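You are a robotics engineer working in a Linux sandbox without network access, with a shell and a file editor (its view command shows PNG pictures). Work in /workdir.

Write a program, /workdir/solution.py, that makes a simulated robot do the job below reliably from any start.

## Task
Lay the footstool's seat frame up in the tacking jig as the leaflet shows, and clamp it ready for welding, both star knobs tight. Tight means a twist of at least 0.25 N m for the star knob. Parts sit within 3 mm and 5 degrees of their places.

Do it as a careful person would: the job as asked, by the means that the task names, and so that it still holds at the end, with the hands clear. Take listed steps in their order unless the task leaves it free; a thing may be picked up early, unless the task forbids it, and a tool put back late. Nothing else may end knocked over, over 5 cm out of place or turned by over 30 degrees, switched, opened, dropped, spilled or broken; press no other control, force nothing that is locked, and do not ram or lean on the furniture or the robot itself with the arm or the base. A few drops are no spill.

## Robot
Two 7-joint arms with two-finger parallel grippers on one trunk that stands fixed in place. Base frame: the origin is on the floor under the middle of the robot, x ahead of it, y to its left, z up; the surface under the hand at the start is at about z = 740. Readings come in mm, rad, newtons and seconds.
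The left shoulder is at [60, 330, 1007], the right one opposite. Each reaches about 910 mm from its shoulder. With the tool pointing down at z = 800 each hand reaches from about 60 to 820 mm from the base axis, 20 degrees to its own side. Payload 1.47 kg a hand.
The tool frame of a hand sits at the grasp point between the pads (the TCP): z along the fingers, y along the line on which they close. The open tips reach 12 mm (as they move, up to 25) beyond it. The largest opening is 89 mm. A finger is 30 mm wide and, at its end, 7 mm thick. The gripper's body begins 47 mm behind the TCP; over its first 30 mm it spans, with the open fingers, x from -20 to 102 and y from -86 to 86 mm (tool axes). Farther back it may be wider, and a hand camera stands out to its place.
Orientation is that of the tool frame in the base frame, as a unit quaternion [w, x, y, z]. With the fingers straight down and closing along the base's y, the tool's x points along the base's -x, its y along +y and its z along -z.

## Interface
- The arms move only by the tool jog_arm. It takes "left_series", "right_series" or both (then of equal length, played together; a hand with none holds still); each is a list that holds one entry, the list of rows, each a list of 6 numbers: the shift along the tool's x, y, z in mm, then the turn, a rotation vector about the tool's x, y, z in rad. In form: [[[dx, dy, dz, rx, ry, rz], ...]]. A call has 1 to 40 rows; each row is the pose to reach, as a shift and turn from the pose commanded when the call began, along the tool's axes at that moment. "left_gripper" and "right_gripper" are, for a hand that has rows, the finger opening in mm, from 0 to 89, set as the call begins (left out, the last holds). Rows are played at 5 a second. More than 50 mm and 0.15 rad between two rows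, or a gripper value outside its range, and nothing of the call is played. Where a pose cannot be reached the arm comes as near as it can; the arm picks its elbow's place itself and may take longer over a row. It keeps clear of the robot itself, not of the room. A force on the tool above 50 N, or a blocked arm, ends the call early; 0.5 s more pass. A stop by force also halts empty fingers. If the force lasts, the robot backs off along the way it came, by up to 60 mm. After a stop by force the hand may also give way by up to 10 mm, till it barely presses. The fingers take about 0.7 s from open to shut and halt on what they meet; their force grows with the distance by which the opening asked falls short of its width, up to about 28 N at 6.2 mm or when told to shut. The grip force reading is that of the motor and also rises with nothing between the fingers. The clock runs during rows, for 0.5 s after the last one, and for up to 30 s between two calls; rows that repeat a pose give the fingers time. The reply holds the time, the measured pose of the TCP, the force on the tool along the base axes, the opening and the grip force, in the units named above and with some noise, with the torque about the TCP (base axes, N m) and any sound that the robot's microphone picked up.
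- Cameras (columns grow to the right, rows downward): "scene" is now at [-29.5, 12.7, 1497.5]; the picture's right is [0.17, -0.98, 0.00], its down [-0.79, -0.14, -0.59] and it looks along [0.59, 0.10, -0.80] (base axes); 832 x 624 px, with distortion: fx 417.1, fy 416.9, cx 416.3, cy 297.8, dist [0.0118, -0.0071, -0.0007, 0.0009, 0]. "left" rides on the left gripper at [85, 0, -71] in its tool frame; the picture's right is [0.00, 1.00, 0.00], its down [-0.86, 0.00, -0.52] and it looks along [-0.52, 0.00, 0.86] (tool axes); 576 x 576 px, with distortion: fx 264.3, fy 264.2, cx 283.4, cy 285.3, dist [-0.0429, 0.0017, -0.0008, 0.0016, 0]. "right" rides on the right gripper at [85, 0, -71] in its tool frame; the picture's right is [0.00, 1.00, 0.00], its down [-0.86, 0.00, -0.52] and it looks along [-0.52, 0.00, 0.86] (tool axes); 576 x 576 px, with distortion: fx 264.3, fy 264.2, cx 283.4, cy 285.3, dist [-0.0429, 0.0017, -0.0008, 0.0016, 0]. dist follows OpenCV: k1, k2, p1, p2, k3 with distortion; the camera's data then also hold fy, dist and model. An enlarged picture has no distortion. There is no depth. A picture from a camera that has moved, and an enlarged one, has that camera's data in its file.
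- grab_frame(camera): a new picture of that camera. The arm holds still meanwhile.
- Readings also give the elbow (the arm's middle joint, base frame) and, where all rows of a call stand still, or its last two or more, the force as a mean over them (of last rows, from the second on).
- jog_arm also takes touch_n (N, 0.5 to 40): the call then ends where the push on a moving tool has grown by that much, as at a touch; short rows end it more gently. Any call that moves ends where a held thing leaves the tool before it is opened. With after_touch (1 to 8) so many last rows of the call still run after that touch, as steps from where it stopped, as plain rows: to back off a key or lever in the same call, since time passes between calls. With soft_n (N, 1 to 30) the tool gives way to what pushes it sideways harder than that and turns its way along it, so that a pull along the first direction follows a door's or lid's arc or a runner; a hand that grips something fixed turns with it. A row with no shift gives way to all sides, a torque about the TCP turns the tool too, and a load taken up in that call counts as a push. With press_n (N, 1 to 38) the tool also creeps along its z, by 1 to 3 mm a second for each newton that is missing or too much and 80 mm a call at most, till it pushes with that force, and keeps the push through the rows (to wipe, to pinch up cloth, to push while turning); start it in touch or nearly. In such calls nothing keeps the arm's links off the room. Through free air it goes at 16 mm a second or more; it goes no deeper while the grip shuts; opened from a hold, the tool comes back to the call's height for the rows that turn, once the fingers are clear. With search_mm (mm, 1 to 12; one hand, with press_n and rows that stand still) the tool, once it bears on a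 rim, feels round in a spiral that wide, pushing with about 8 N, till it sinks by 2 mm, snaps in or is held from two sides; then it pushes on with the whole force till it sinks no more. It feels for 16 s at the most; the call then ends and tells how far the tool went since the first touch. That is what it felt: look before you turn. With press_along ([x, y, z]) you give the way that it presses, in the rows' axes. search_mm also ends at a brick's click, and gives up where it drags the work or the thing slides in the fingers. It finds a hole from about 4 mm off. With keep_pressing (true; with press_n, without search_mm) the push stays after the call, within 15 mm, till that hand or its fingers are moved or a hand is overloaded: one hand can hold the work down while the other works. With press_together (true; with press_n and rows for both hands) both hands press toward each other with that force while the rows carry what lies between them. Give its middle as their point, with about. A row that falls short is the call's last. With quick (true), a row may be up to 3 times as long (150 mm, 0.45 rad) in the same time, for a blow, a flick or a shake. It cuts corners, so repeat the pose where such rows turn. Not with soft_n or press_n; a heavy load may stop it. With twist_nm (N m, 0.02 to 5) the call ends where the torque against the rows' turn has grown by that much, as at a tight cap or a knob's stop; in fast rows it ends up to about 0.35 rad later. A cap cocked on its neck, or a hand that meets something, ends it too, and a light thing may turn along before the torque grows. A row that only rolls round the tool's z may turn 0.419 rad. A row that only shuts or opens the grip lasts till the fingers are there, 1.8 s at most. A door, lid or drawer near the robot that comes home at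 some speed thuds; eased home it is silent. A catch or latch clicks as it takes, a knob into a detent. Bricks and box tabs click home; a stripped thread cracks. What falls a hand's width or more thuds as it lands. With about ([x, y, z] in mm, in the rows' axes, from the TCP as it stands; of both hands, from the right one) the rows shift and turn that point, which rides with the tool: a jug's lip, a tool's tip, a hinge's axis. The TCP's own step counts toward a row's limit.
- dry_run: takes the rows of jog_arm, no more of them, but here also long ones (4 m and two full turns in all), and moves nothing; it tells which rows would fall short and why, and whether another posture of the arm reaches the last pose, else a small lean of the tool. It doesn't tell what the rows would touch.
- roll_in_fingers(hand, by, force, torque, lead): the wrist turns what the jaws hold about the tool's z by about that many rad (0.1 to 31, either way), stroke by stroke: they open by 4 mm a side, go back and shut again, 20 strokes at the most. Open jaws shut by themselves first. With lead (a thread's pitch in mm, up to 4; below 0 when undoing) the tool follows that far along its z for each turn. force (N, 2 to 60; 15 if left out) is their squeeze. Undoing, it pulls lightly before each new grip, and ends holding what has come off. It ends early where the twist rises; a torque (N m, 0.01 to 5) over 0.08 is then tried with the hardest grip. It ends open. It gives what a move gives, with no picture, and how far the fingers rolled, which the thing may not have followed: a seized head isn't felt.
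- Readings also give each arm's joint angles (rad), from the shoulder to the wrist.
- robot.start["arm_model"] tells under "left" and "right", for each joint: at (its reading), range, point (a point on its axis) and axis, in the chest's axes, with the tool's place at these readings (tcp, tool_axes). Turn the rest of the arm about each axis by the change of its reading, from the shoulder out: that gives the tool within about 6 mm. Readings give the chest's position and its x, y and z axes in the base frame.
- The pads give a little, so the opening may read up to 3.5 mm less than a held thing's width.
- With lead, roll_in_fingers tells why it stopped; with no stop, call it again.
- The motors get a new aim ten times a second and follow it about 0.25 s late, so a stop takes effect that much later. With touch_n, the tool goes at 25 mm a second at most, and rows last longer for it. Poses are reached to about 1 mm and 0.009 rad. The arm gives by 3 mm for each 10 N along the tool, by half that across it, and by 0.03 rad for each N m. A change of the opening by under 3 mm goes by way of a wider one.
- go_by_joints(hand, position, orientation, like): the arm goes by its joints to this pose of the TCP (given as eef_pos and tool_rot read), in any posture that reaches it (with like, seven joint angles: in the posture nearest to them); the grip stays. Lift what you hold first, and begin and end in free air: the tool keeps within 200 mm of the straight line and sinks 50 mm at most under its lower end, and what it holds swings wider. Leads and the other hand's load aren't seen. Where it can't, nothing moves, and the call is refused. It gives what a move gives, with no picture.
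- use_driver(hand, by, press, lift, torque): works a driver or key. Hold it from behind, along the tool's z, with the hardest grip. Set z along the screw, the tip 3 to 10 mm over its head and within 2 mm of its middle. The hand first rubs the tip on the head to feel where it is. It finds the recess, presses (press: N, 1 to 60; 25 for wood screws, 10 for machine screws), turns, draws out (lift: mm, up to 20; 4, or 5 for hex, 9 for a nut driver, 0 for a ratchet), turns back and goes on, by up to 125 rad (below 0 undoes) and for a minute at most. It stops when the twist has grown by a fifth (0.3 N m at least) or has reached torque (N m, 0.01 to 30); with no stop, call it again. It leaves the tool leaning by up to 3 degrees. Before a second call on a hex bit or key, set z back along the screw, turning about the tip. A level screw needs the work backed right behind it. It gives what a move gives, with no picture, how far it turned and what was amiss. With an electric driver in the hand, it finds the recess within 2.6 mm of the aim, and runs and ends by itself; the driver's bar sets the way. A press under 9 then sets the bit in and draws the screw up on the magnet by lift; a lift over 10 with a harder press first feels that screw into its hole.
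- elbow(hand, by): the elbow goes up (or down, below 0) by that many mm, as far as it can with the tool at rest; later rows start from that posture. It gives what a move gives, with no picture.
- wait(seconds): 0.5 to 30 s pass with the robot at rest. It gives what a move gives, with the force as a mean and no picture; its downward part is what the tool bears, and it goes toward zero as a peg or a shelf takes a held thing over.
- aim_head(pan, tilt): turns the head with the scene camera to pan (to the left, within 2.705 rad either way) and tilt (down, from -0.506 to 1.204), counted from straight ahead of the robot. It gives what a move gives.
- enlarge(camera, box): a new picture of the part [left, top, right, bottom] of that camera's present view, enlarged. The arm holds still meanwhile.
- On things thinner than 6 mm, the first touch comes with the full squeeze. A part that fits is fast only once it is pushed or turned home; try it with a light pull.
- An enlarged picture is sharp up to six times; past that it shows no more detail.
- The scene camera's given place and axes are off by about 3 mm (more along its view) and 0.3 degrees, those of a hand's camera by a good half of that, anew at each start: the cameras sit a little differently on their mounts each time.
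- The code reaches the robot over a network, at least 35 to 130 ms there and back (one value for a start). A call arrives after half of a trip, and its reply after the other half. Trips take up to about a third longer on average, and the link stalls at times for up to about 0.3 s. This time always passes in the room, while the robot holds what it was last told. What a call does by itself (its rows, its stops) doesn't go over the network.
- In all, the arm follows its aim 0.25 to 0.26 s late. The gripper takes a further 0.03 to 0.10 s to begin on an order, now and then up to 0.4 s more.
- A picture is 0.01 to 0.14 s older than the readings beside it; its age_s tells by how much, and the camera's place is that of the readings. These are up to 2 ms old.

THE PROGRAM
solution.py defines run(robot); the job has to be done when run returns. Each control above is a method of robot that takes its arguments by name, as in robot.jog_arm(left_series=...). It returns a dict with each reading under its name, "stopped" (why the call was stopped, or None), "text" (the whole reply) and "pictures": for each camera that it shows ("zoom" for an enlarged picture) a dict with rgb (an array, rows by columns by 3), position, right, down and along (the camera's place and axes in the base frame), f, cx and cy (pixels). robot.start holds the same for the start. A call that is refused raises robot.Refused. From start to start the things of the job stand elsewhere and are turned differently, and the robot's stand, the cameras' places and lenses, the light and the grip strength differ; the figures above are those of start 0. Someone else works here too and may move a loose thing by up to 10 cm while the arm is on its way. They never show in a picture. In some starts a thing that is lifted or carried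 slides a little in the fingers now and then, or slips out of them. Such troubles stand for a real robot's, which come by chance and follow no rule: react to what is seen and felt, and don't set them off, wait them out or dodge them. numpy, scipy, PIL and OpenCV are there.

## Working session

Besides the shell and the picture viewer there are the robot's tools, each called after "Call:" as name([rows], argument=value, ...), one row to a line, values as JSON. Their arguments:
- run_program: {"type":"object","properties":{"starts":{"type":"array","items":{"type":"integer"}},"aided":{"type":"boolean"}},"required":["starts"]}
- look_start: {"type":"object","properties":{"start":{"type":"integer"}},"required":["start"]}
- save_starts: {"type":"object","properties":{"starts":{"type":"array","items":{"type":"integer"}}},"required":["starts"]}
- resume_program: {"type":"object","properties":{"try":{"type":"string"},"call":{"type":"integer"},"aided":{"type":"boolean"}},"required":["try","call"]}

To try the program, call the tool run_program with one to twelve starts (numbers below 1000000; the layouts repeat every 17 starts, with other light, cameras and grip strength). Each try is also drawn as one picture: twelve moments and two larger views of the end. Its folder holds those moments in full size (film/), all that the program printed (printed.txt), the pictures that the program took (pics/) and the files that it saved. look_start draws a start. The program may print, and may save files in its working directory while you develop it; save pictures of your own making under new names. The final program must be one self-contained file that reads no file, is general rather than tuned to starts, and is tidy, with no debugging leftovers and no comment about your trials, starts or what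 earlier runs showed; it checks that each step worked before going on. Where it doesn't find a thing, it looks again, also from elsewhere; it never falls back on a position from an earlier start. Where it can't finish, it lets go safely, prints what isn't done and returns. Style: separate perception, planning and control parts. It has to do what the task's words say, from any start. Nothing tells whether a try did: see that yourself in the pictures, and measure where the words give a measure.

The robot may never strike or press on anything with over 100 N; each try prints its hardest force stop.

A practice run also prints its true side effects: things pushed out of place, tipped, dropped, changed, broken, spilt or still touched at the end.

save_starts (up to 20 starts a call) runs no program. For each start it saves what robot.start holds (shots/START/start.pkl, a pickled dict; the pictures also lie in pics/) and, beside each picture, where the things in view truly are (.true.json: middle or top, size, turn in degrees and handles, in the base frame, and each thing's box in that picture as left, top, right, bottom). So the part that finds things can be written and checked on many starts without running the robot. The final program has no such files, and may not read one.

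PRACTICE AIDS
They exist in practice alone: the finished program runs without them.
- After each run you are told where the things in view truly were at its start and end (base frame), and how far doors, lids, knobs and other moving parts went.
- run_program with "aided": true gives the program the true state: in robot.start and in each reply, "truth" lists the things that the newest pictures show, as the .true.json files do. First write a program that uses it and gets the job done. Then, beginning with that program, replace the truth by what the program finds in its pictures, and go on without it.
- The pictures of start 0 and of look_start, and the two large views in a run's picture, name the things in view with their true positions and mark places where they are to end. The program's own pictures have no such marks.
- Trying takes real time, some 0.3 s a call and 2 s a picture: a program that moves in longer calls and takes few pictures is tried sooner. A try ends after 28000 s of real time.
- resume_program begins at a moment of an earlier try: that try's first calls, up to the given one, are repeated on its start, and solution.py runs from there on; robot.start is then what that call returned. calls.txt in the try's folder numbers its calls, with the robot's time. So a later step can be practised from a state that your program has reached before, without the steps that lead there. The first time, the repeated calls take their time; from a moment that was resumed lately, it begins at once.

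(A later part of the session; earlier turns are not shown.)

Call:
run_program(starts=[102,105,106,107,109,110,112,113,115,116,117,118])

```text
start 102: the program ran to its end; ended at 1351 s after 541 calls; force stops 0; side effects: none; picture: runs/023_start102/film.png
truly, at the start (base frame, mm): blue stop pin middle [438.0, 390.0, 772.0], turned 119.0 degrees; blue stop pin middle [408.0, 352.0, 772.0], turned 75.0 degrees; blue stop pin middle [498.0, 394.0, 772.0], turned -63.0 degrees; blue stop pin middle [479.0, 528.0, 762.0], turned -130.0 degrees; long tube middle [555.0, 295.0, 760.0], turned 0.0 degrees; short tube middle [400.0, 450.0, 760.0], turned -89.0 degrees; red clamp bar middle [652.0, 426.0, 756.0], turned -175.0 degrees; long tube middle [555.0, -115.0, 760.0], turned 0.0 degrees; short tube middle [639.0, 348.0, 760.0], turned 0.0 degrees; red clamp bar middle [615.0, -225.0, 756.0], turned 0.0 degrees; thin tube middle [523.0, -359.0, 747.0], turned -176.0 degrees; thin tube middle [639.0, -168.0, 757.0], turned 0.0 degrees; thin tube middle [369.0, -66.0, 747.0], turned 89.0 degrees; round leg socket middle [754.0, -202.0, 761.0], turned 53.0 degrees; round leg socket middle [437.0, -197.0, 771.0], turned 99.0 degrees; round leg socket middle [715.0, -362.0, 761.0], turned 40.0 degrees
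truly, at the end (base frame, mm): blue stop pin middle [688.0, -20.0, 780.0], turned -46.0 degrees; blue stop pin middle [687.0, 200.0, 780.0], turned 30.0 degrees; blue stop pin middle [492.0, 200.0, 780.0], turned -2.0 degrees; blue stop pin middle [492.0, -20.0, 780.0], turned 129.0 degrees; long tube middle [670.0, 90.0, 776.0], turned -90.0 degrees; short tube middle [590.0, 220.0, 776.0], turned -180.0 degrees; red clamp bar middle [590.0, 168.0, 792.0], turned -180.0 degrees; long tube middle [509.0, 90.0, 776.0], turned -90.0 degrees; short tube middle [589.0, -40.0, 776.0], turned 0.0 degrees; red clamp bar middle [589.0, 12.0, 792.0], turned 0.0 degrees; thin tube middle [591.0, 90.0, 773.0], turned 180.0 degrees; thin tube middle [590.0, 45.0, 773.0], turned 0.0 degrees; thin tube middle [591.0, 135.0, 773.0], turned -180.0 degrees; round leg socket middle [533.0, 197.0, 787.0], turned 112.0 degrees; round leg socket middle [534.0, -16.0, 787.0], turned 130.0 degrees; round leg socket middle [647.0, -17.0, 787.0], turned 10.0 degrees
Looking again, as the fingers missed a short tube.
Looking again, as the left arm was stopped: stopped in row 6 (left hand): the held thing left the tool; the commanded pose is now the measured one.
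The frame is laid up and clamped.

start 105: the program ran to its end; ended at 1378 s after 529 calls; force stops 0; side effects: none; picture: runs/023_start105/film.png
truly, at the start (base frame, mm): blue stop pin middle [371.0, 266.0, 762.0], turned 149.0 degrees; blue stop pin middle [411.0, 270.0, 772.0], turned 126.0 degrees; blue stop pin middle [393.0, 74.0, 772.0], turned -163.0 degrees; blue stop pin middle [360.0, 111.0, 747.0], turned 88.0 degrees; long tube middle [566.0, 149.0, 760.0], turned 0.0 degrees; short tube middle [471.0, 198.0, 760.0], turned 0.0 degrees; red clamp bar middle [659.0, 295.0, 756.0], turned -163.0 degrees; long tube middle [555.0, -265.0, 760.0], turned 0.0 degrees; short tube middle [732.0, 205.0, 759.0], turned 7.0 degrees; red clamp bar middle [615.0, -375.0, 756.0], turned 0.0 degrees; thin tube middle [471.0, -318.0, 757.0], turned 0.0 degrees; thin tube middle [639.0, -318.0, 757.0], turned 0.0 degrees; thin tube middle [408.0, -99.0, 757.0], turned -49.0 degrees; round leg socket middle [421.0, -423.0, 771.0], turned -121.0 degrees; round leg socket middle [371.0, -194.0, 761.0], turned 93.0 degrees; round leg socket middle [473.0, -455.0, 771.0], turned 176.0 degrees
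truly, at the end (base frame, mm): blue stop pin middle [492.0, -169.0, 780.0], turned 89.0 degrees; blue stop pin middle [688.0, -170.0, 780.0], turned -39.0 degrees; blue stop pin middle [492.0, 50.0, 780.0], turned 166.0 degrees; blue stop pin middle [687.0, 51.0, 780.0], turned 0.0 degrees; long tube middle [509.0, -60.0, 776.0], turned -90.0 degrees; short tube middle [591.0, -190.0, 776.0], turned 0.0 degrees; red clamp bar middle [590.0, 18.0, 792.0], turned -180.0 degrees; long tube middle [670.0, -60.0, 776.0], turned 90.0 degrees; short tube middle [589.0, 70.0, 776.0], turned 0.0 degrees; red clamp bar middle [591.0, -137.0, 792.0], turned 0.0 degrees; thin tube middle [590.0, -15.0, 773.0], turned 180.0 degrees; thin tube middle [590.0, -60.0, 773.0], turned 0.0 degrees; thin tube middle [590.0, -105.0, 773.0], turned -180.0 degrees; round leg socket middle [533.0, 47.0, 787.0], turned -16.0 degrees; round leg socket middle [647.0, 47.0, 787.0], turned -163.0 degrees; round leg socket middle [647.0, -166.0, 787.0], turned -139.0 degrees
The frame is laid up and clamped.

start 106: the program ran to its end; ended at 1499 s after 547 calls; force stops 0; side effects: none; picture: runs/023_start106/film.png
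truly, at the start (base frame, mm): blue stop pin middle [232.0, 139.0, 762.0], turned -42.0 degrees; blue stop pin middle [269.0, 409.0, 772.0], turned -166.0 degrees; blue stop pin middle [214.0, 216.0, 762.0], turned -145.0 degrees; blue stop pin middle [208.0, 423.0, 762.0], turned -100.0 degrees; long tube middle [405.0, 195.0, 760.0], turned 0.0 degrees; short tube middle [321.0, 248.0, 760.0], turned 0.0 degrees; red clamp bar middle [443.0, 434.0, 746.0], turned -2.0 degrees; long tube middle [552.0, -370.0, 760.0], turned 3.0 degrees; short tube middle [532.0, 343.0, 760.0], turned -34.0 degrees; red clamp bar middle [465.0, -325.0, 756.0], turned 0.0 degrees; thin tube middle [223.0, -387.0, 747.0], turned 96.0 degrees; thin tube middle [489.0, -268.0, 757.0], turned 0.0 degrees; thin tube middle [277.0, -80.0, 757.0], turned -90.0 degrees; round leg socket middle [432.0, -435.0, 771.0], turned 113.0 degrees; round leg socket middle [241.0, -91.0, 771.0], turned -159.0 degrees; round leg socket middle [324.0, -394.0, 771.0], turned 43.0 degrees
truly, at the end (base frame, mm): blue stop pin middle [342.0, 101.0, 780.0], turned 108.0 degrees; blue stop pin middle [538.0, -120.0, 780.0], turned 14.0 degrees; blue stop pin middle [538.0, 100.0, 780.0], turned 125.0 degrees; blue stop pin middle [342.0, -120.0, 780.0], turned -130.0 degrees; long tube middle [359.0, -10.0, 776.0], turned 90.0 degrees; short tube middle [441.0, 120.0, 776.0], turned 0.0 degrees; red clamp bar middle [441.0, 69.0, 792.0], turned 0.0 degrees; long tube middle [521.0, -10.0, 776.0], turned 90.0 degrees; short tube middle [441.0, -140.0, 776.0], turned 1.0 degrees; red clamp bar middle [440.0, -87.0, 792.0], turned 0.0 degrees; thin tube middle [441.0, -10.0, 773.0], turned 0.0 degrees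; thin tube middle [441.0, 35.0, 773.0], turned -180.0 degrees; thin tube middle [440.0, -55.0, 773.0], turned 180.0 degrees; round leg socket middle [497.0, -117.0, 787.0], turned -127.0 degrees; round leg socket middle [497.0, 96.0, 787.0], turned -145.0 degrees; round leg socket middle [383.0, -116.0, 787.0], turned 86.0 degrees
The frame is laid up and clamped.

start 107: the program ran to its end; ended at 1346 s after 501 calls; force stops 0; side effects: none; picture: runs/023_start107/film.png
truly, at the start (base frame, mm): blue stop pin middle [546.0, 293.0, 772.0], turned 114.0 degrees; blue stop pin middle [618.0, 295.0, 772.0], turned 129.0 degrees; blue stop pin middle [426.0, 192.0, 762.0], turned -149.0 degrees; blue stop pin middle [414.0, 322.0, 762.0], turned 115.0 degrees; long tube middle [605.0, 195.0, 760.0], turned 0.0 degrees; short tube middle [521.0, 248.0, 760.0], turned 0.0 degrees; red clamp bar middle [754.0, 351.0, 756.0], turned -156.0 degrees; long tube middle [605.0, -215.0, 760.0], turned 0.0 degrees; short tube middle [689.0, 248.0, 760.0], turned 0.0 degrees; red clamp bar middle [665.0, -325.0, 756.0], turned 0.0 degrees; thin tube middle [448.0, -320.0, 757.0], turned 84.0 degrees; thin tube middle [661.0, -286.0, 757.0], turned 4.0 degrees; thin tube middle [447.0, -4.0, 757.0], turned -89.0 degrees; round leg socket middle [416.0, -432.0, 761.0], turned -26.0 degrees; round leg socket middle [799.0, -430.0, 761.0], turned 111.0 degrees; round leg socket middle [403.0, -108.0, 752.0], turned 88.0 degrees
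truly, at the end (base frame, mm): blue stop pin middle [542.0, -119.0, 780.0], turned 84.0 degrees; blue stop pin middle [542.0, 100.0, 780.0], turned 99.0 degrees; blue stop pin middle [738.0, -120.0, 780.0], turned -58.0 degrees; blue stop pin middle [738.0, 100.0, 780.0], turned 25.0 degrees; long tube middle [721.0, -9.0, 776.0], turned 90.0 degrees; short tube middle [640.0, -140.0, 776.0], turned 180.0 degrees; red clamp bar middle [640.0, 69.0, 792.0], turned 180.0 degrees; long tube middle [560.0, -9.0, 776.0], turned 90.0 degrees; short tube middle [640.0, 121.0, 776.0], turned 0.0 degrees; red clamp bar middle [640.0, -88.0, 792.0], turned 0.0 degrees; thin tube middle [640.0, 35.0, 773.0], turned 0.0 degrees; thin tube middle [641.0, -10.0, 773.0], turned 0.0 degrees; thin tube middle [641.0, -55.0, 773.0], turned 180.0 degrees; round leg socket middle [583.0, -116.0, 787.0], turned 139.0 degrees; round leg socket middle [583.0, 97.0, 787.0], turned 141.0 degrees; round leg socket middle [697.0, 97.0, 787.0], turned -31.0 degrees
Looking again, as a short tube is not where it was.
The frame is laid up and clamped.

start 109: the program ran to its end; ended at 1196 s after 478 calls; force stops 0; side effects: none; picture: runs/023_start109/film.png
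truly, at the start (base frame, mm): blue stop pin middle [628.0, 338.0, 772.0], turned 18.0 degrees; blue stop pin middle [669.0, 451.0, 772.0], turned -162.0 degrees; blue stop pin middle [496.0, 203.0, 772.0], turned -66.0 degrees; blue stop pin middle [669.0, 347.0, 772.0], turned -115.0 degrees; long tube middle [605.0, 295.0, 760.0], turned 0.0 degrees; short tube middle [425.0, 303.0, 750.0], turned -90.0 degrees; red clamp bar middle [665.0, 405.0, 756.0], turned 0.0 degrees; long tube middle [605.0, -115.0, 760.0], turned 0.0 degrees; short tube middle [763.0, 349.0, 760.0], turned 171.0 degrees; red clamp bar middle [617.0, -227.0, 756.0], turned -171.0 degrees; thin tube middle [521.0, -168.0, 757.0], turned 0.0 degrees; thin tube middle [776.0, -337.0, 757.0], turned -179.0 degrees; thin tube middle [480.0, 96.0, 757.0], turned 92.0 degrees; round leg socket middle [811.0, -251.0, 761.0], turned -46.0 degrees; round leg socket middle [417.0, -209.0, 761.0], turned -167.0 degrees; round leg socket middle [626.0, -365.0, 761.0], turned -177.0 degrees
truly, at the end (base frame, mm): blue stop pin middle [738.0, 201.0, 780.0], turned 168.0 degrees; blue stop pin middle [542.0, -20.0, 780.0], turned 123.0 degrees; blue stop pin middle [738.0, -20.0, 780.0], turned -156.0 degrees; blue stop pin middle [542.0, 199.0, 780.0], turned -160.0 degrees; long tube middle [721.0, 90.0, 776.0], turned 90.0 degrees; short tube middle [640.0, 220.0, 776.0], turned 180.0 degrees; red clamp bar middle [641.0, 168.0, 792.0], turned 0.0 degrees; long tube middle [559.0, 90.0, 776.0], turned 90.0 degrees; short tube middle [638.0, -40.0, 776.0], turned 180.0 degrees; red clamp bar middle [640.0, 11.0, 792.0], turned 180.0 degrees; thin tube middle [640.0, 45.0, 773.0], turned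 0.0 degrees; thin tube middle [641.0, 135.0, 773.0], turned 180.0 degrees; thin tube middle [640.0, 90.0, 773.0], turned 180.0 degrees; round leg socket middle [696.0, -16.0, 787.0], turned -32.0 degrees; round leg socket middle [697.0, 196.0, 787.0], turned 149.0 degrees; round leg socket middle [583.0, -16.0, 787.0], turned -147.0 degrees
The frame is laid up and clamped.

start 110: the program ran to its end; ended at 1587 s after 626 calls; force stops 0; side effects: none; picture: runs/023_start110/film.png
truly, at the start (base frame, mm): blue stop pin middle [642.0, 542.0, 747.0], turned 172.0 degrees; blue stop pin middle [671.0, 556.0, 762.0], turned 2.0 degrees; blue stop pin middle [780.0, 283.0, 762.0], turned 16.0 degrees; blue stop pin middle [589.0, 420.0, 772.0], turned 132.0 degrees; long tube middle [605.0, 295.0, 760.0], turned 0.0 degrees; short tube middle [521.0, 348.0, 760.0], turned 0.0 degrees; red clamp bar middle [742.0, 460.0, 756.0], turned -150.0 degrees; long tube middle [605.0, -115.0, 760.0], turned 0.0 degrees; short tube middle [476.0, 140.0, 760.0], turned 72.0 degrees; red clamp bar middle [868.0, -251.0, 746.0], turned 90.0 degrees; thin tube middle [521.0, -168.0, 757.0], turned 0.0 degrees; thin tube middle [689.0, -168.0, 757.0], turned 0.0 degrees; thin tube middle [412.0, 153.0, 747.0], turned -91.0 degrees; round leg socket middle [628.0, -337.0, 771.0], turned 58.0 degrees; round leg socket middle [464.0, -364.0, 761.0], turned 6.0 degrees; round leg socket middle [699.0, -218.0, 771.0], turned -88.0 degrees
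truly, at the end (base frame, mm): blue stop pin middle [738.0, 200.0, 780.0], turned 47.0 degrees; blue stop pin middle [542.0, 200.0, 780.0], turned -61.0 degrees; blue stop pin middle [738.0, -20.0, 780.0], turned 75.0 degrees; blue stop pin middle [542.0, -20.0, 780.0], turned 177.0 degrees; long tube middle [721.0, 89.0, 776.0], turned -90.0 degrees; short tube middle [641.0, 219.0, 776.0], turned 0.0 degrees; red clamp bar middle [640.0, 168.0, 792.0], turned -180.0 degrees; long tube middle [559.0, 91.0, 776.0], turned 90.0 degrees; short tube middle [640.0, -40.0, 776.0], turned 0.0 degrees; red clamp bar middle [641.0, 12.0, 792.0], turned 0.0 degrees; thin tube middle [641.0, 45.0, 773.0], turned 0.0 degrees; thin tube middle [640.0, 90.0, 773.0], turned 0.0 degrees; thin tube middle [641.0, 134.0, 773.0], turned 0.0 degrees; round leg socket middle [584.0, -17.0, 787.0], turned 43.0 degrees; round leg socket middle [697.0, -16.0, 787.0], turned -101.0 degrees; round leg socket middle [583.0, 196.0, 787.0], turned 1.0 degrees
The frame is laid up and clamped.

start 112: the program ran to its end; ended at 1723 s after 727 calls; force stops 0; side effects: none; picture: runs/023_start112/film.png
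truly, at the start (base frame, mm): blue stop pin middle [487.0, 441.0, 762.0], turned -180.0 degrees; blue stop pin middle [707.0, 353.0, 772.0], turned 96.0 degrees; blue stop pin middle [469.0, 293.0, 762.0], turned 134.0 degrees; blue stop pin middle [578.0, 327.0, 772.0], turned -112.0 degrees; long tube middle [655.0, 195.0, 760.0], turned 0.0 degrees; short tube middle [517.0, 90.0, 760.0], turned -70.0 degrees; red clamp bar middle [715.0, 305.0, 756.0], turned 0.0 degrees; long tube middle [655.0, -215.0, 760.0], turned 0.0 degrees; short tube middle [667.0, 242.0, 760.0], turned 176.0 degrees; red clamp bar middle [715.0, -325.0, 756.0], turned 0.0 degrees; thin tube middle [526.0, -347.0, 757.0], turned -177.0 degrees; thin tube middle [739.0, -268.0, 757.0], turned 0.0 degrees; thin tube middle [503.0, -93.0, 757.0], turned 112.0 degrees; round leg socket middle [778.0, -398.0, 771.0], turned -35.0 degrees; round leg socket middle [463.0, -390.0, 761.0], turned -41.0 degrees; round leg socket middle [539.0, -458.0, 761.0], turned -165.0 degrees
truly, at the end (base frame, mm): blue stop pin middle [592.0, 99.0, 780.0], turned -41.0 degrees; blue stop pin middle [592.0, -120.0, 780.0], turned 111.0 degrees; blue stop pin middle [788.0, -120.0, 780.0], turned 89.0 degrees; blue stop pin middle [788.0, 100.0, 780.0], turned 129.0 degrees; long tube middle [771.0, -9.0, 776.0], turned 90.0 degrees; short tube middle [689.0, -139.0, 776.0], turned 0.0 degrees; red clamp bar middle [690.0, 68.0, 792.0], turned 0.0 degrees; long tube middle [609.0, -10.0, 776.0], turned 90.0 degrees; short tube middle [690.0, 120.0, 776.0], turned 180.0 degrees; red clamp bar middle [690.0, -88.0, 792.0], turned 0.0 degrees; thin tube middle [691.0, 35.0, 773.0], turned 0.0 degrees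; thin tube middle [690.0, -10.0, 773.0], turned 0.0 degrees; thin tube middle [691.0, -55.0, 773.0], turned 0.0 degrees; round leg socket middle [747.0, -117.0, 787.0], turned -94.0 degrees; round leg socket middle [633.0, 96.0, 787.0], turned -65.0 degrees; round leg socket middle [634.0, -116.0, 787.0], turned 1.0 degrees
Looking again, as the fingers touched something on the way to a long tube.
Looking again, as the right arm was stopped: stopped in row 19 (right hand): the held thing left the tool; the commanded pose is now the measured one.
Looking again, as a leg socket is not where it was.
Looking again, as a star knob did not stay where it was set down.
Looking again, as no star knob can be brought to its place.
Looking again, as no star knob can be brought to its place.
Looking again, as no star knob can be brought to its place.
Looking again, as no star knob can be brought to its place.
Looking again, as no star knob can be brought to its place.
Stopped, as no star knob can be brought to its place.
Not done: star knobs.

start 113: the program ran to its end; ended at 1351 s after 677 calls; force stops 0; side effects: none; picture: runs/023_start113/film.png
truly, at the start (base frame, mm): blue stop pin middle [433.0, 426.0, 762.0], turned -57.0 degrees; blue stop pin middle [501.0, 99.0, 772.0], turned -112.0 degrees; blue stop pin middle [412.0, 221.0, 762.0], turned 41.0 degrees; blue stop pin middle [420.0, 175.0, 762.0], turned -179.0 degrees; long tube middle [605.0, 195.0, 760.0], turned 0.0 degrees; short tube middle [521.0, 248.0, 760.0], turned 0.0 degrees; red clamp bar middle [718.0, 363.0, 756.0], turned 68.0 degrees; long tube middle [605.0, -215.0, 760.0], turned 0.0 degrees; short tube middle [689.0, 248.0, 760.0], turned 0.0 degrees;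 red clamp bar middle [792.0, -315.0, 754.0], turned 169.0 degrees; thin tube middle [668.0, -404.0, 757.0], turned 91.0 degrees; thin tube middle [689.0, -268.0, 757.0], turned 0.0 degrees; thin tube middle [442.0, 41.0, 757.0], turned 68.0 degrees; round leg socket middle [802.0, -415.0, 761.0], turned 112.0 degrees; round leg socket middle [711.0, -404.0, 771.0], turned -33.0 degrees; round leg socket middle [515.0, -309.0, 771.0], turned 18.0 degrees
truly, at the end (base frame, mm): blue stop pin middle [738.0, 100.0, 780.0], turned 63.0 degrees; blue stop pin middle [738.0, -120.0, 780.0], turned -53.0 degrees; blue stop pin middle [542.0, 100.0, 780.0], turned 41.0 degrees; blue stop pin middle [542.0, -119.0, 780.0], turned -179.0 degrees; long tube middle [721.0, -9.0, 776.0], turned 90.0 degrees; short tube middle [639.0, -139.0, 776.0], turned -180.0 degrees; red clamp bar middle [698.0, 262.0, 760.0], turned 45.0 degrees; long tube middle [559.0, -10.0, 776.0], turned 90.0 degrees; short tube middle [641.0, 120.0, 776.0], turned 0.0 degrees; red clamp bar middle [641.0, -87.0, 792.0], turned 180.0 degrees; thin tube middle [639.0, -10.0, 777.0], turned 0.0 degrees; thin tube middle [640.0, -54.0, 773.0], turned 0.0 degrees; thin tube middle [640.0, 35.0, 773.0], turned 180.0 degrees; round leg socket middle [584.0, 97.0, 787.0], turned 141.0 degrees; round leg socket middle [583.0, -117.0, 787.0], turned -48.0 degrees; round leg socket middle [697.0, -116.0, 787.0], turned -42.0 degrees
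Looking again, as the left arm was stopped: stopped in row 11 (left hand): the held thing left the tool; the commanded pose is now the measured one.
Looking again, as a thin tube would not go into its place.
Looking again, as no clamp bar can be brought to its place.
Looking again, as no clamp bar can be brought to its place.
Looking again, as no clamp bar can be brought to its place.
Looking again, as no clamp bar can be brought to its place.
Looking again, as no clamp bar can be brought to its place.
Looking again, as no clamp bar can be brought to its place.
Looking again, as no clamp bar can be brought to its place.
Stopped, as no clamp bar can be brought to its place.
Not done: clamp bars, star knobs.

start 115: the program ran to its end; ended at 1554 s after 606 calls; force stops 0; side effects: none; picture: runs/023_start115/film.png
truly, at the start (base frame, mm): blue stop pin middle [460.0, 173.0, 762.0], turned -91.0 degrees; blue stop pin middle [456.0, 88.0, 747.0], turned 90.0 degrees; blue stop pin middle [526.0, 88.0, 772.0], turned -140.0 degrees; blue stop pin middle [648.0, 361.0, 772.0], turned 37.0 degrees; long tube middle [691.0, 146.0, 760.0], turned 1.0 degrees; short tube middle [571.0, 198.0, 760.0], turned 0.0 degrees; red clamp bar middle [715.0, 255.0, 756.0], turned 0.0 degrees; long tube middle [655.0, -265.0, 760.0], turned 0.0 degrees; short tube middle [739.0, 198.0, 760.0], turned 0.0 degrees; red clamp bar middle [915.0, -396.0, 746.0], turned 71.0 degrees; thin tube middle [571.0, -318.0, 757.0], turned 0.0 degrees; thin tube middle [718.0, -500.0, 747.0], turned 178.0 degrees; thin tube middle [525.0, -173.0, 757.0], turned 111.0 degrees; round leg socket middle [540.0, -448.0, 771.0], turned 108.0 degrees; round leg socket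 middle [470.0, -344.0, 761.0], turned -179.0 degrees; round leg socket middle [738.0, -358.0, 771.0], turned 44.0 degrees
truly, at the end (base frame, mm): blue stop pin middle [787.0, -170.0, 780.0], turned 179.0 degrees; blue stop pin middle [592.0, -170.0, 780.0], turned 158.0 degrees; blue stop pin middle [788.0, 51.0, 780.0], turned 145.0 degrees; blue stop pin middle [592.0, 50.0, 780.0], turned 127.0 degrees; long tube middle [770.0, -59.0, 776.0], turned 90.0 degrees; short tube middle [689.0, -190.0, 776.0], turned 0.0 degrees; red clamp bar middle [690.0, 18.0, 792.0], turned 0.0 degrees; long tube middle [609.0, -60.0, 776.0], turned 90.0 degrees; short tube middle [689.0, 71.0, 776.0], turned 0.0 degrees; red clamp bar middle [690.0, -137.0, 792.0], turned 0.0 degrees; thin tube middle [689.0, -60.0, 773.0], turned 0.0 degrees; thin tube middle [689.0, -105.0, 773.0], turned 180.0 degrees; thin tube middle [689.0, -14.0, 773.0], turned -180.0 degrees; round leg socket middle [634.0, -166.0, 787.0], turned -103.0 degrees; round leg socket middle [746.0, -166.0, 787.0], turned -75.0 degrees; round leg socket middle [747.0, 47.0, 787.0], turned 147.0 degrees
The frame is laid up and clamped.

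start 116: the program ran to its end; ended at 1456 s after 570 calls; force stops 0; side effects: none; picture: runs/023_start116/film.png
truly, at the start (base frame, mm): blue stop pin middle [404.0, 141.0, 772.0], turned 109.0 degrees; blue stop pin middle [415.0, 437.0, 762.0], turned 37.0 degrees; blue stop pin middle [748.0, 175.0, 747.0], turned -91.0 degrees; blue stop pin middle [356.0, 337.0, 747.0], turned 90.0 degrees; long tube middle [555.0, 195.0, 760.0], turned 0.0 degrees; short tube middle [471.0, 248.0, 760.0], turned 0.0 degrees; red clamp bar middle [615.0, 305.0, 756.0], turned 0.0 degrees; long tube middle [555.0, -215.0, 760.0], turned 0.0 degrees; short tube middle [639.0, 248.0, 760.0], turned 0.0 degrees; red clamp bar middle [615.0, -325.0, 756.0], turned 0.0 degrees; thin tube middle [471.0, -268.0, 757.0], turned 0.0 degrees; thin tube middle [754.0, -331.0, 747.0], turned -106.0 degrees; thin tube middle [427.0, -80.0, 757.0], turned -90.0 degrees; round leg socket middle [684.0, -456.0, 761.0], turned -137.0 degrees; round leg socket middle [537.0, -422.0, 771.0], turned 171.0 degrees; round leg socket middle [617.0, -279.0, 771.0], turned -133.0 degrees
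truly, at the end (base frame, mm): blue stop pin middle [688.0, -120.0, 780.0], turned 94.0 degrees; blue stop pin middle [688.0, 100.0, 780.0], turned 7.0 degrees; blue stop pin middle [492.0, -119.0, 780.0], turned -117.0 degrees; blue stop pin middle [492.0, 100.0, 780.0], turned -11.0 degrees; long tube middle [510.0, -10.0, 776.0], turned -90.0 degrees; short tube middle [591.0, 120.0, 776.0], turned 0.0 degrees; red clamp bar middle [591.0, 68.0, 792.0], turned 0.0 degrees; long tube middle [670.0, -10.0, 776.0], turned 90.0 degrees; short tube middle [590.0, -140.0, 776.0], turned 0.0 degrees; red clamp bar middle [590.0, -88.0, 792.0], turned 0.0 degrees; thin tube middle [590.0, -10.0, 773.0], turned 0.0 degrees; thin tube middle [590.0, -55.0, 773.0], turned 0.0 degrees; thin tube middle [591.0, 35.0, 773.0], turned 0.0 degrees; round leg socket middle [647.0, -116.0, 787.0], turned -92.0 degrees; round leg socket middle [533.0, 97.0, 787.0], turned 140.0 degrees; round leg socket middle [533.0, -116.0, 787.0], turned -103.0 degrees
Looking again, as the fingers missed a thin tube.
The frame is laid up and clamped.

start 117: the program ran to its end; ended at 1333 s after 508 calls; force stops 0; side effects: none; picture: runs/023_start117/film.png
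truly, at the start (base frame, mm): blue stop pin middle [326.0, 507.0, 762.0], turned -10.0 degrees; blue stop pin middle [602.0, 468.0, 772.0], turned 153.0 degrees; blue stop pin middle [380.0, 460.0, 772.0], turned 21.0 degrees; blue stop pin middle [437.0, 290.0, 772.0], turned 107.0 degrees; long tube middle [505.0, 245.0, 760.0], turned 0.0 degrees; short tube middle [316.0, 395.0, 750.0], turned -88.0 degrees; red clamp bar middle [565.0, 355.0, 756.0], turned 0.0 degrees; long tube middle [505.0, -165.0, 760.0], turned 0.0 degrees; short tube middle [545.0, 314.0, 760.0], turned 6.0 degrees; red clamp bar middle [565.0, -275.0, 756.0], turned 0.0 degrees; thin tube middle [366.0, -60.0, 757.0], turned 91.0 degrees; thin tube middle [655.0, -208.0, 757.0], turned 171.0 degrees; thin tube middle [361.0, 134.0, 757.0], turned 103.0 degrees; round leg socket middle [381.0, -371.0, 771.0], turned -106.0 degrees; round leg socket middle [317.0, -3.0, 761.0], turned -48.0 degrees; round leg socket middle [686.0, -317.0, 761.0], turned 164.0 degrees
truly, at the end (base frame, mm): blue stop pin middle [638.0, 151.0, 780.0], turned 149.0 degrees; blue stop pin middle [442.0, -69.0, 780.0], turned -131.0 degrees; blue stop pin middle [638.0, -69.0, 780.0], turned 109.0 degrees; blue stop pin middle [442.0, 150.0, 780.0], turned -117.0 degrees; long tube middle [459.0, 41.0, 776.0], turned -90.0 degrees; short tube middle [539.0, -90.0, 776.0], turned 0.0 degrees; red clamp bar middle [539.0, 119.0, 792.0], turned 0.0 degrees; long tube middle [621.0, 40.0, 776.0], turned -90.0 degrees; short tube middle [540.0, 170.0, 776.0], turned 0.0 degrees; red clamp bar middle [540.0, -38.0, 792.0], turned 0.0 degrees; thin tube middle [541.0, -5.0, 773.0], turned 0.0 degrees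; thin tube middle [541.0, 40.0, 773.0], turned -180.0 degrees; thin tube middle [541.0, 85.0, 773.0], turned -180.0 degrees; round leg socket middle [483.0, -67.0, 787.0], turned -90.0 degrees; round leg socket middle [597.0, 146.0, 787.0], turned 148.0 degrees; round leg socket middle [596.0, -66.0, 787.0], turned -76.0 degrees
Looking again, as the left arm was stopped: stopped in row 1 (left hand): the held thing left the tool; the commanded pose is now the measured one.
The frame is laid up and clamped.

start 118: the program ran to its end; ended at 1313 s after 525 calls; force stops 0; side effects: none; picture: runs/023_start118/film.png
truly, at the start (base frame, mm): blue stop pin middle [415.0, 550.0, 747.0], turned 2.0 degrees; blue stop pin middle [480.0, 529.0, 762.0], turned -16.0 degrees; blue stop pin middle [326.0, 259.0, 762.0], turned -85.0 degrees; blue stop pin middle [574.0, 528.0, 762.0], turned -166.0 degrees; long tube middle [505.0, 295.0, 760.0], turned 0.0 degrees; short tube middle [341.0, 165.0, 760.0], turned -105.0 degrees; red clamp bar middle [565.0, 405.0, 756.0], turned 0.0 degrees; long tube middle [505.0, -115.0, 760.0], turned 0.0 degrees; short tube middle [589.0, 348.0, 760.0], turned 0.0 degrees; red clamp bar middle [668.0, -230.0, 756.0], turned 10.0 degrees; thin tube middle [401.0, -243.0, 757.0], turned 33.0 degrees; thin tube middle [589.0, -168.0, 757.0], turned 0.0 degrees; thin tube middle [361.0, -13.0, 757.0], turned -72.0 degrees; round leg socket middle [615.0, -323.0, 771.0], turned -13.0 degrees; round leg socket middle [542.0, -253.0, 771.0], turned -112.0 degrees; round leg socket middle [520.0, -312.0, 771.0], turned -15.0 degrees
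truly, at the end (base frame, mm): blue stop pin middle [638.0, 200.0, 780.0], turned 116.0 degrees; blue stop pin middle [442.0, 200.0, 780.0], turned 119.0 degrees; blue stop pin middle [442.0, -21.0, 780.0], turned 45.0 degrees; blue stop pin middle [638.0, -20.0, 780.0], turned 149.0 degrees; long tube middle [621.0, 90.0, 776.0], turned 90.0 degrees; short tube middle [542.0, -40.0, 776.0], turned 180.0 degrees; red clamp bar middle [540.0, 169.0, 792.0], turned 0.0 degrees; long tube middle [459.0, 91.0, 776.0], turned -90.0 degrees; short tube middle [539.0, 220.0, 776.0], turned 0.0 degrees; red clamp bar middle [539.0, 13.0, 792.0], turned 0.0 degrees; thin tube middle [541.0, 45.0, 773.0], turned 0.0 degrees; thin tube middle [539.0, 90.0, 773.0], turned 0.0 degrees; thin tube middle [541.0, 136.0, 773.0], turned 0.0 degrees; round leg socket middle [482.0, -16.0, 787.0], turned 32.0 degrees; round leg socket middle [483.0, 196.0, 787.0], turned -127.0 degrees; round leg socket middle [596.0, 197.0, 787.0], turned 91.0 degrees
The frame is laid up and clamped.
```

```bash
cd /workdir && ls runs | tail -15 && du -sh runs && wc -l dev/src/*.py && cat dev/tr.sh
```

```text
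022_start97
022_start98
022_start99
023_start102
023_start105
023_start106
023_start107
023_start109
023_start110
023_start112
023_start113
023_start115
023_start116
023_start117
023_start118
5.1G	runs
   106 dev/src/00_head.py
   165 dev/src/10_models.py
   278 dev/src/20_views.py
   128 dev/src/25_terrain.py
   330 dev/src/30_parts.py
   107 dev/src/40_kin.py
   568 dev/src/50_plan.py
   208 dev/src/60_control.py
   427 dev/src/70_job.py
  2317 total
#!/bin/bash
# tr.sh run_dir : log lines from the MOVE before each trouble to the stock after it
awk '/MOVE|SLIDE/{buf=""} {buf=buf $0 "\n"} /TROUBLE/{printf "%s",buf; buf=""; next} /STOCK|   new/{if(seen||1){if(NR>3)print; buf=""}}' /workdir/runs/$1/log.txt | sed 's/; cmd is now the measured one//; s/deg \[/d[/; s/stopped in row//' | cut -c1-165
```

```bash
cd /workdir && bash dev/tr.sh 023_start112 | cut -c1-220 | head -120
```

```text
[133 288] MOVE long tube upright [655.0, -215.0, 760.0] > 0 right c0.8 lean 0/0 open 30.0
[135 295]   loose m0.99 d [0.9, 0.1, -0.0] d[-0.0, -0.0, -0.0]
[138 300]   feel True err [0.1, -1.1, 8.0] 3N
[138 300] TROUBLE the fingers touched something on the way to a long tube [18.9, 29.6]
[167 370] STOCK 19 placed 4 jig [690.11, -10.14, 765.9] real 524
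[167 370]    new long tube [612.6, -202.5, 759.9] yaw 0.0 z axis [0.0, 0.0, 1.0] m 0.94 None
[273 568] MOVE thin tube upright [503.0, -93.0, 758.0] > 0 right c1.9 lean 20/20 open 25.0
[275 575]   loose m0.95 d [0.0, 0.4, -0.0] d[0.0, 0.0, -0.1]
[278 581]   grip 15.4 28.0 F [0.2, -0.9, -0.2]
[278 581]   inward [60.0, -104.0, 12.0]
[279 585]   stop:  19 (right hand): the held thing left the tool [569.0, -210.6, 839.9] F [-0.8, -0.5, 0.0] w 0.0
[279 585] TROUBLE the right arm was stopped:  19 (right hand): the held thing left the tool; the command [24.5, 0.0]
[310 657] STOCK 19 placed 9 jig [690.11, -10.14, 765.9] real 952
[310 657]    new thin tube [562.3, -197.2, 757.5] yaw 113.0 z axis [-0.0, -0.0, 1.0] m 0.99 None
[407 849] MOVE leg socket upright [690.0, -372.0, 771.0] > 3 right c1.7 lean 30/30 open 35.0
[409 854]   loose m0.36 d [-0.1, -0.1, -0.0] d[0.0, -0.0, 0.0]
[411 854]   loose m0.46 d [-0.0, -0.1, -0.0] d[0.0, -0.0, 0.0]
[411 854] TROUBLE a leg socket is not where it was [88.7, 34.2]
[439 922] STOCK 19 placed 14 jig [690.11, -10.14, 765.9] real 1360
[544 1294] MOVE star knob lying [836.0, -430.0, 762.0] > None right c7.8 lean 24/65 open 48.0
[546 1300]   loose m0.44 d [-2.0, 0.7, 0.1] d[-5.4, 0.4, -5.0]
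[548 1300]   loose m0.60 d [-0.8, 0.2, 0.3] d[-3.3, 0.2, -0.1]
[552 1307]   grip 38.9 28.1 F [0.2, 0.2, 1.2]
[552 1307]   inward [0.0, 80.0, 12.0]
[556 1317]   hand m0.35 d [5.2, 0.1, -3.6] d[0.8, -39.7, 1.8]
[556 1317]   CARRY ON None
[556 1317]   CARRY ON None
[558 1323]   feel True err [0.8, 1.3, 5.6] 3N
[562 1326]   loose m0.16 d [-1.0, 0.7, 0.4] d[-0.3, -11.2, 2.5]
[562 1326] TROUBLE a star knob did not stay where it was set down [41.9, 42.4]
[592 1400] STOCK 19 placed 18 jig [690.11, -10.14, 765.9] real 2152
[592 1400]    new star knob [700.8, -78.3, 774.5] yaw -61.0 z axis [-0.0, 0.99, -0.16] m 0.67 None
[592 1400] TROUBLE no star knob can be brought to its place [88.6, 88.9]
[620 1473] STOCK 19 placed 18 jig [690.11, -10.14, 765.9] real 2228
[620 1473] TROUBLE no star knob can be brought to its place [88.6, 88.9]
[646 1534] STOCK 19 placed 18 jig [690.11, -10.14, 765.9] real 2300
[646 1534] TROUBLE no star knob can be brought to its place [88.6, 88.9]
[673 1598] STOCK 19 placed 18 jig [690.11, -10.14, 765.9] real 2392
[673 1598] TROUBLE no star knob can be brought to its place [88.6, 88.9]
[701 1661] STOCK 19 placed 18 jig [690.11, -10.14, 765.9] real 2468
[701 1661] TROUBLE no star knob can be brought to its place [88.6, 88.9]
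[727 1722] STOCK 19 placed 18 jig [690.11, -10.14, 765.9] real 2537
[727 1722] TROUBLE no star knob can be brought to its place [88.6, 88.9]
```

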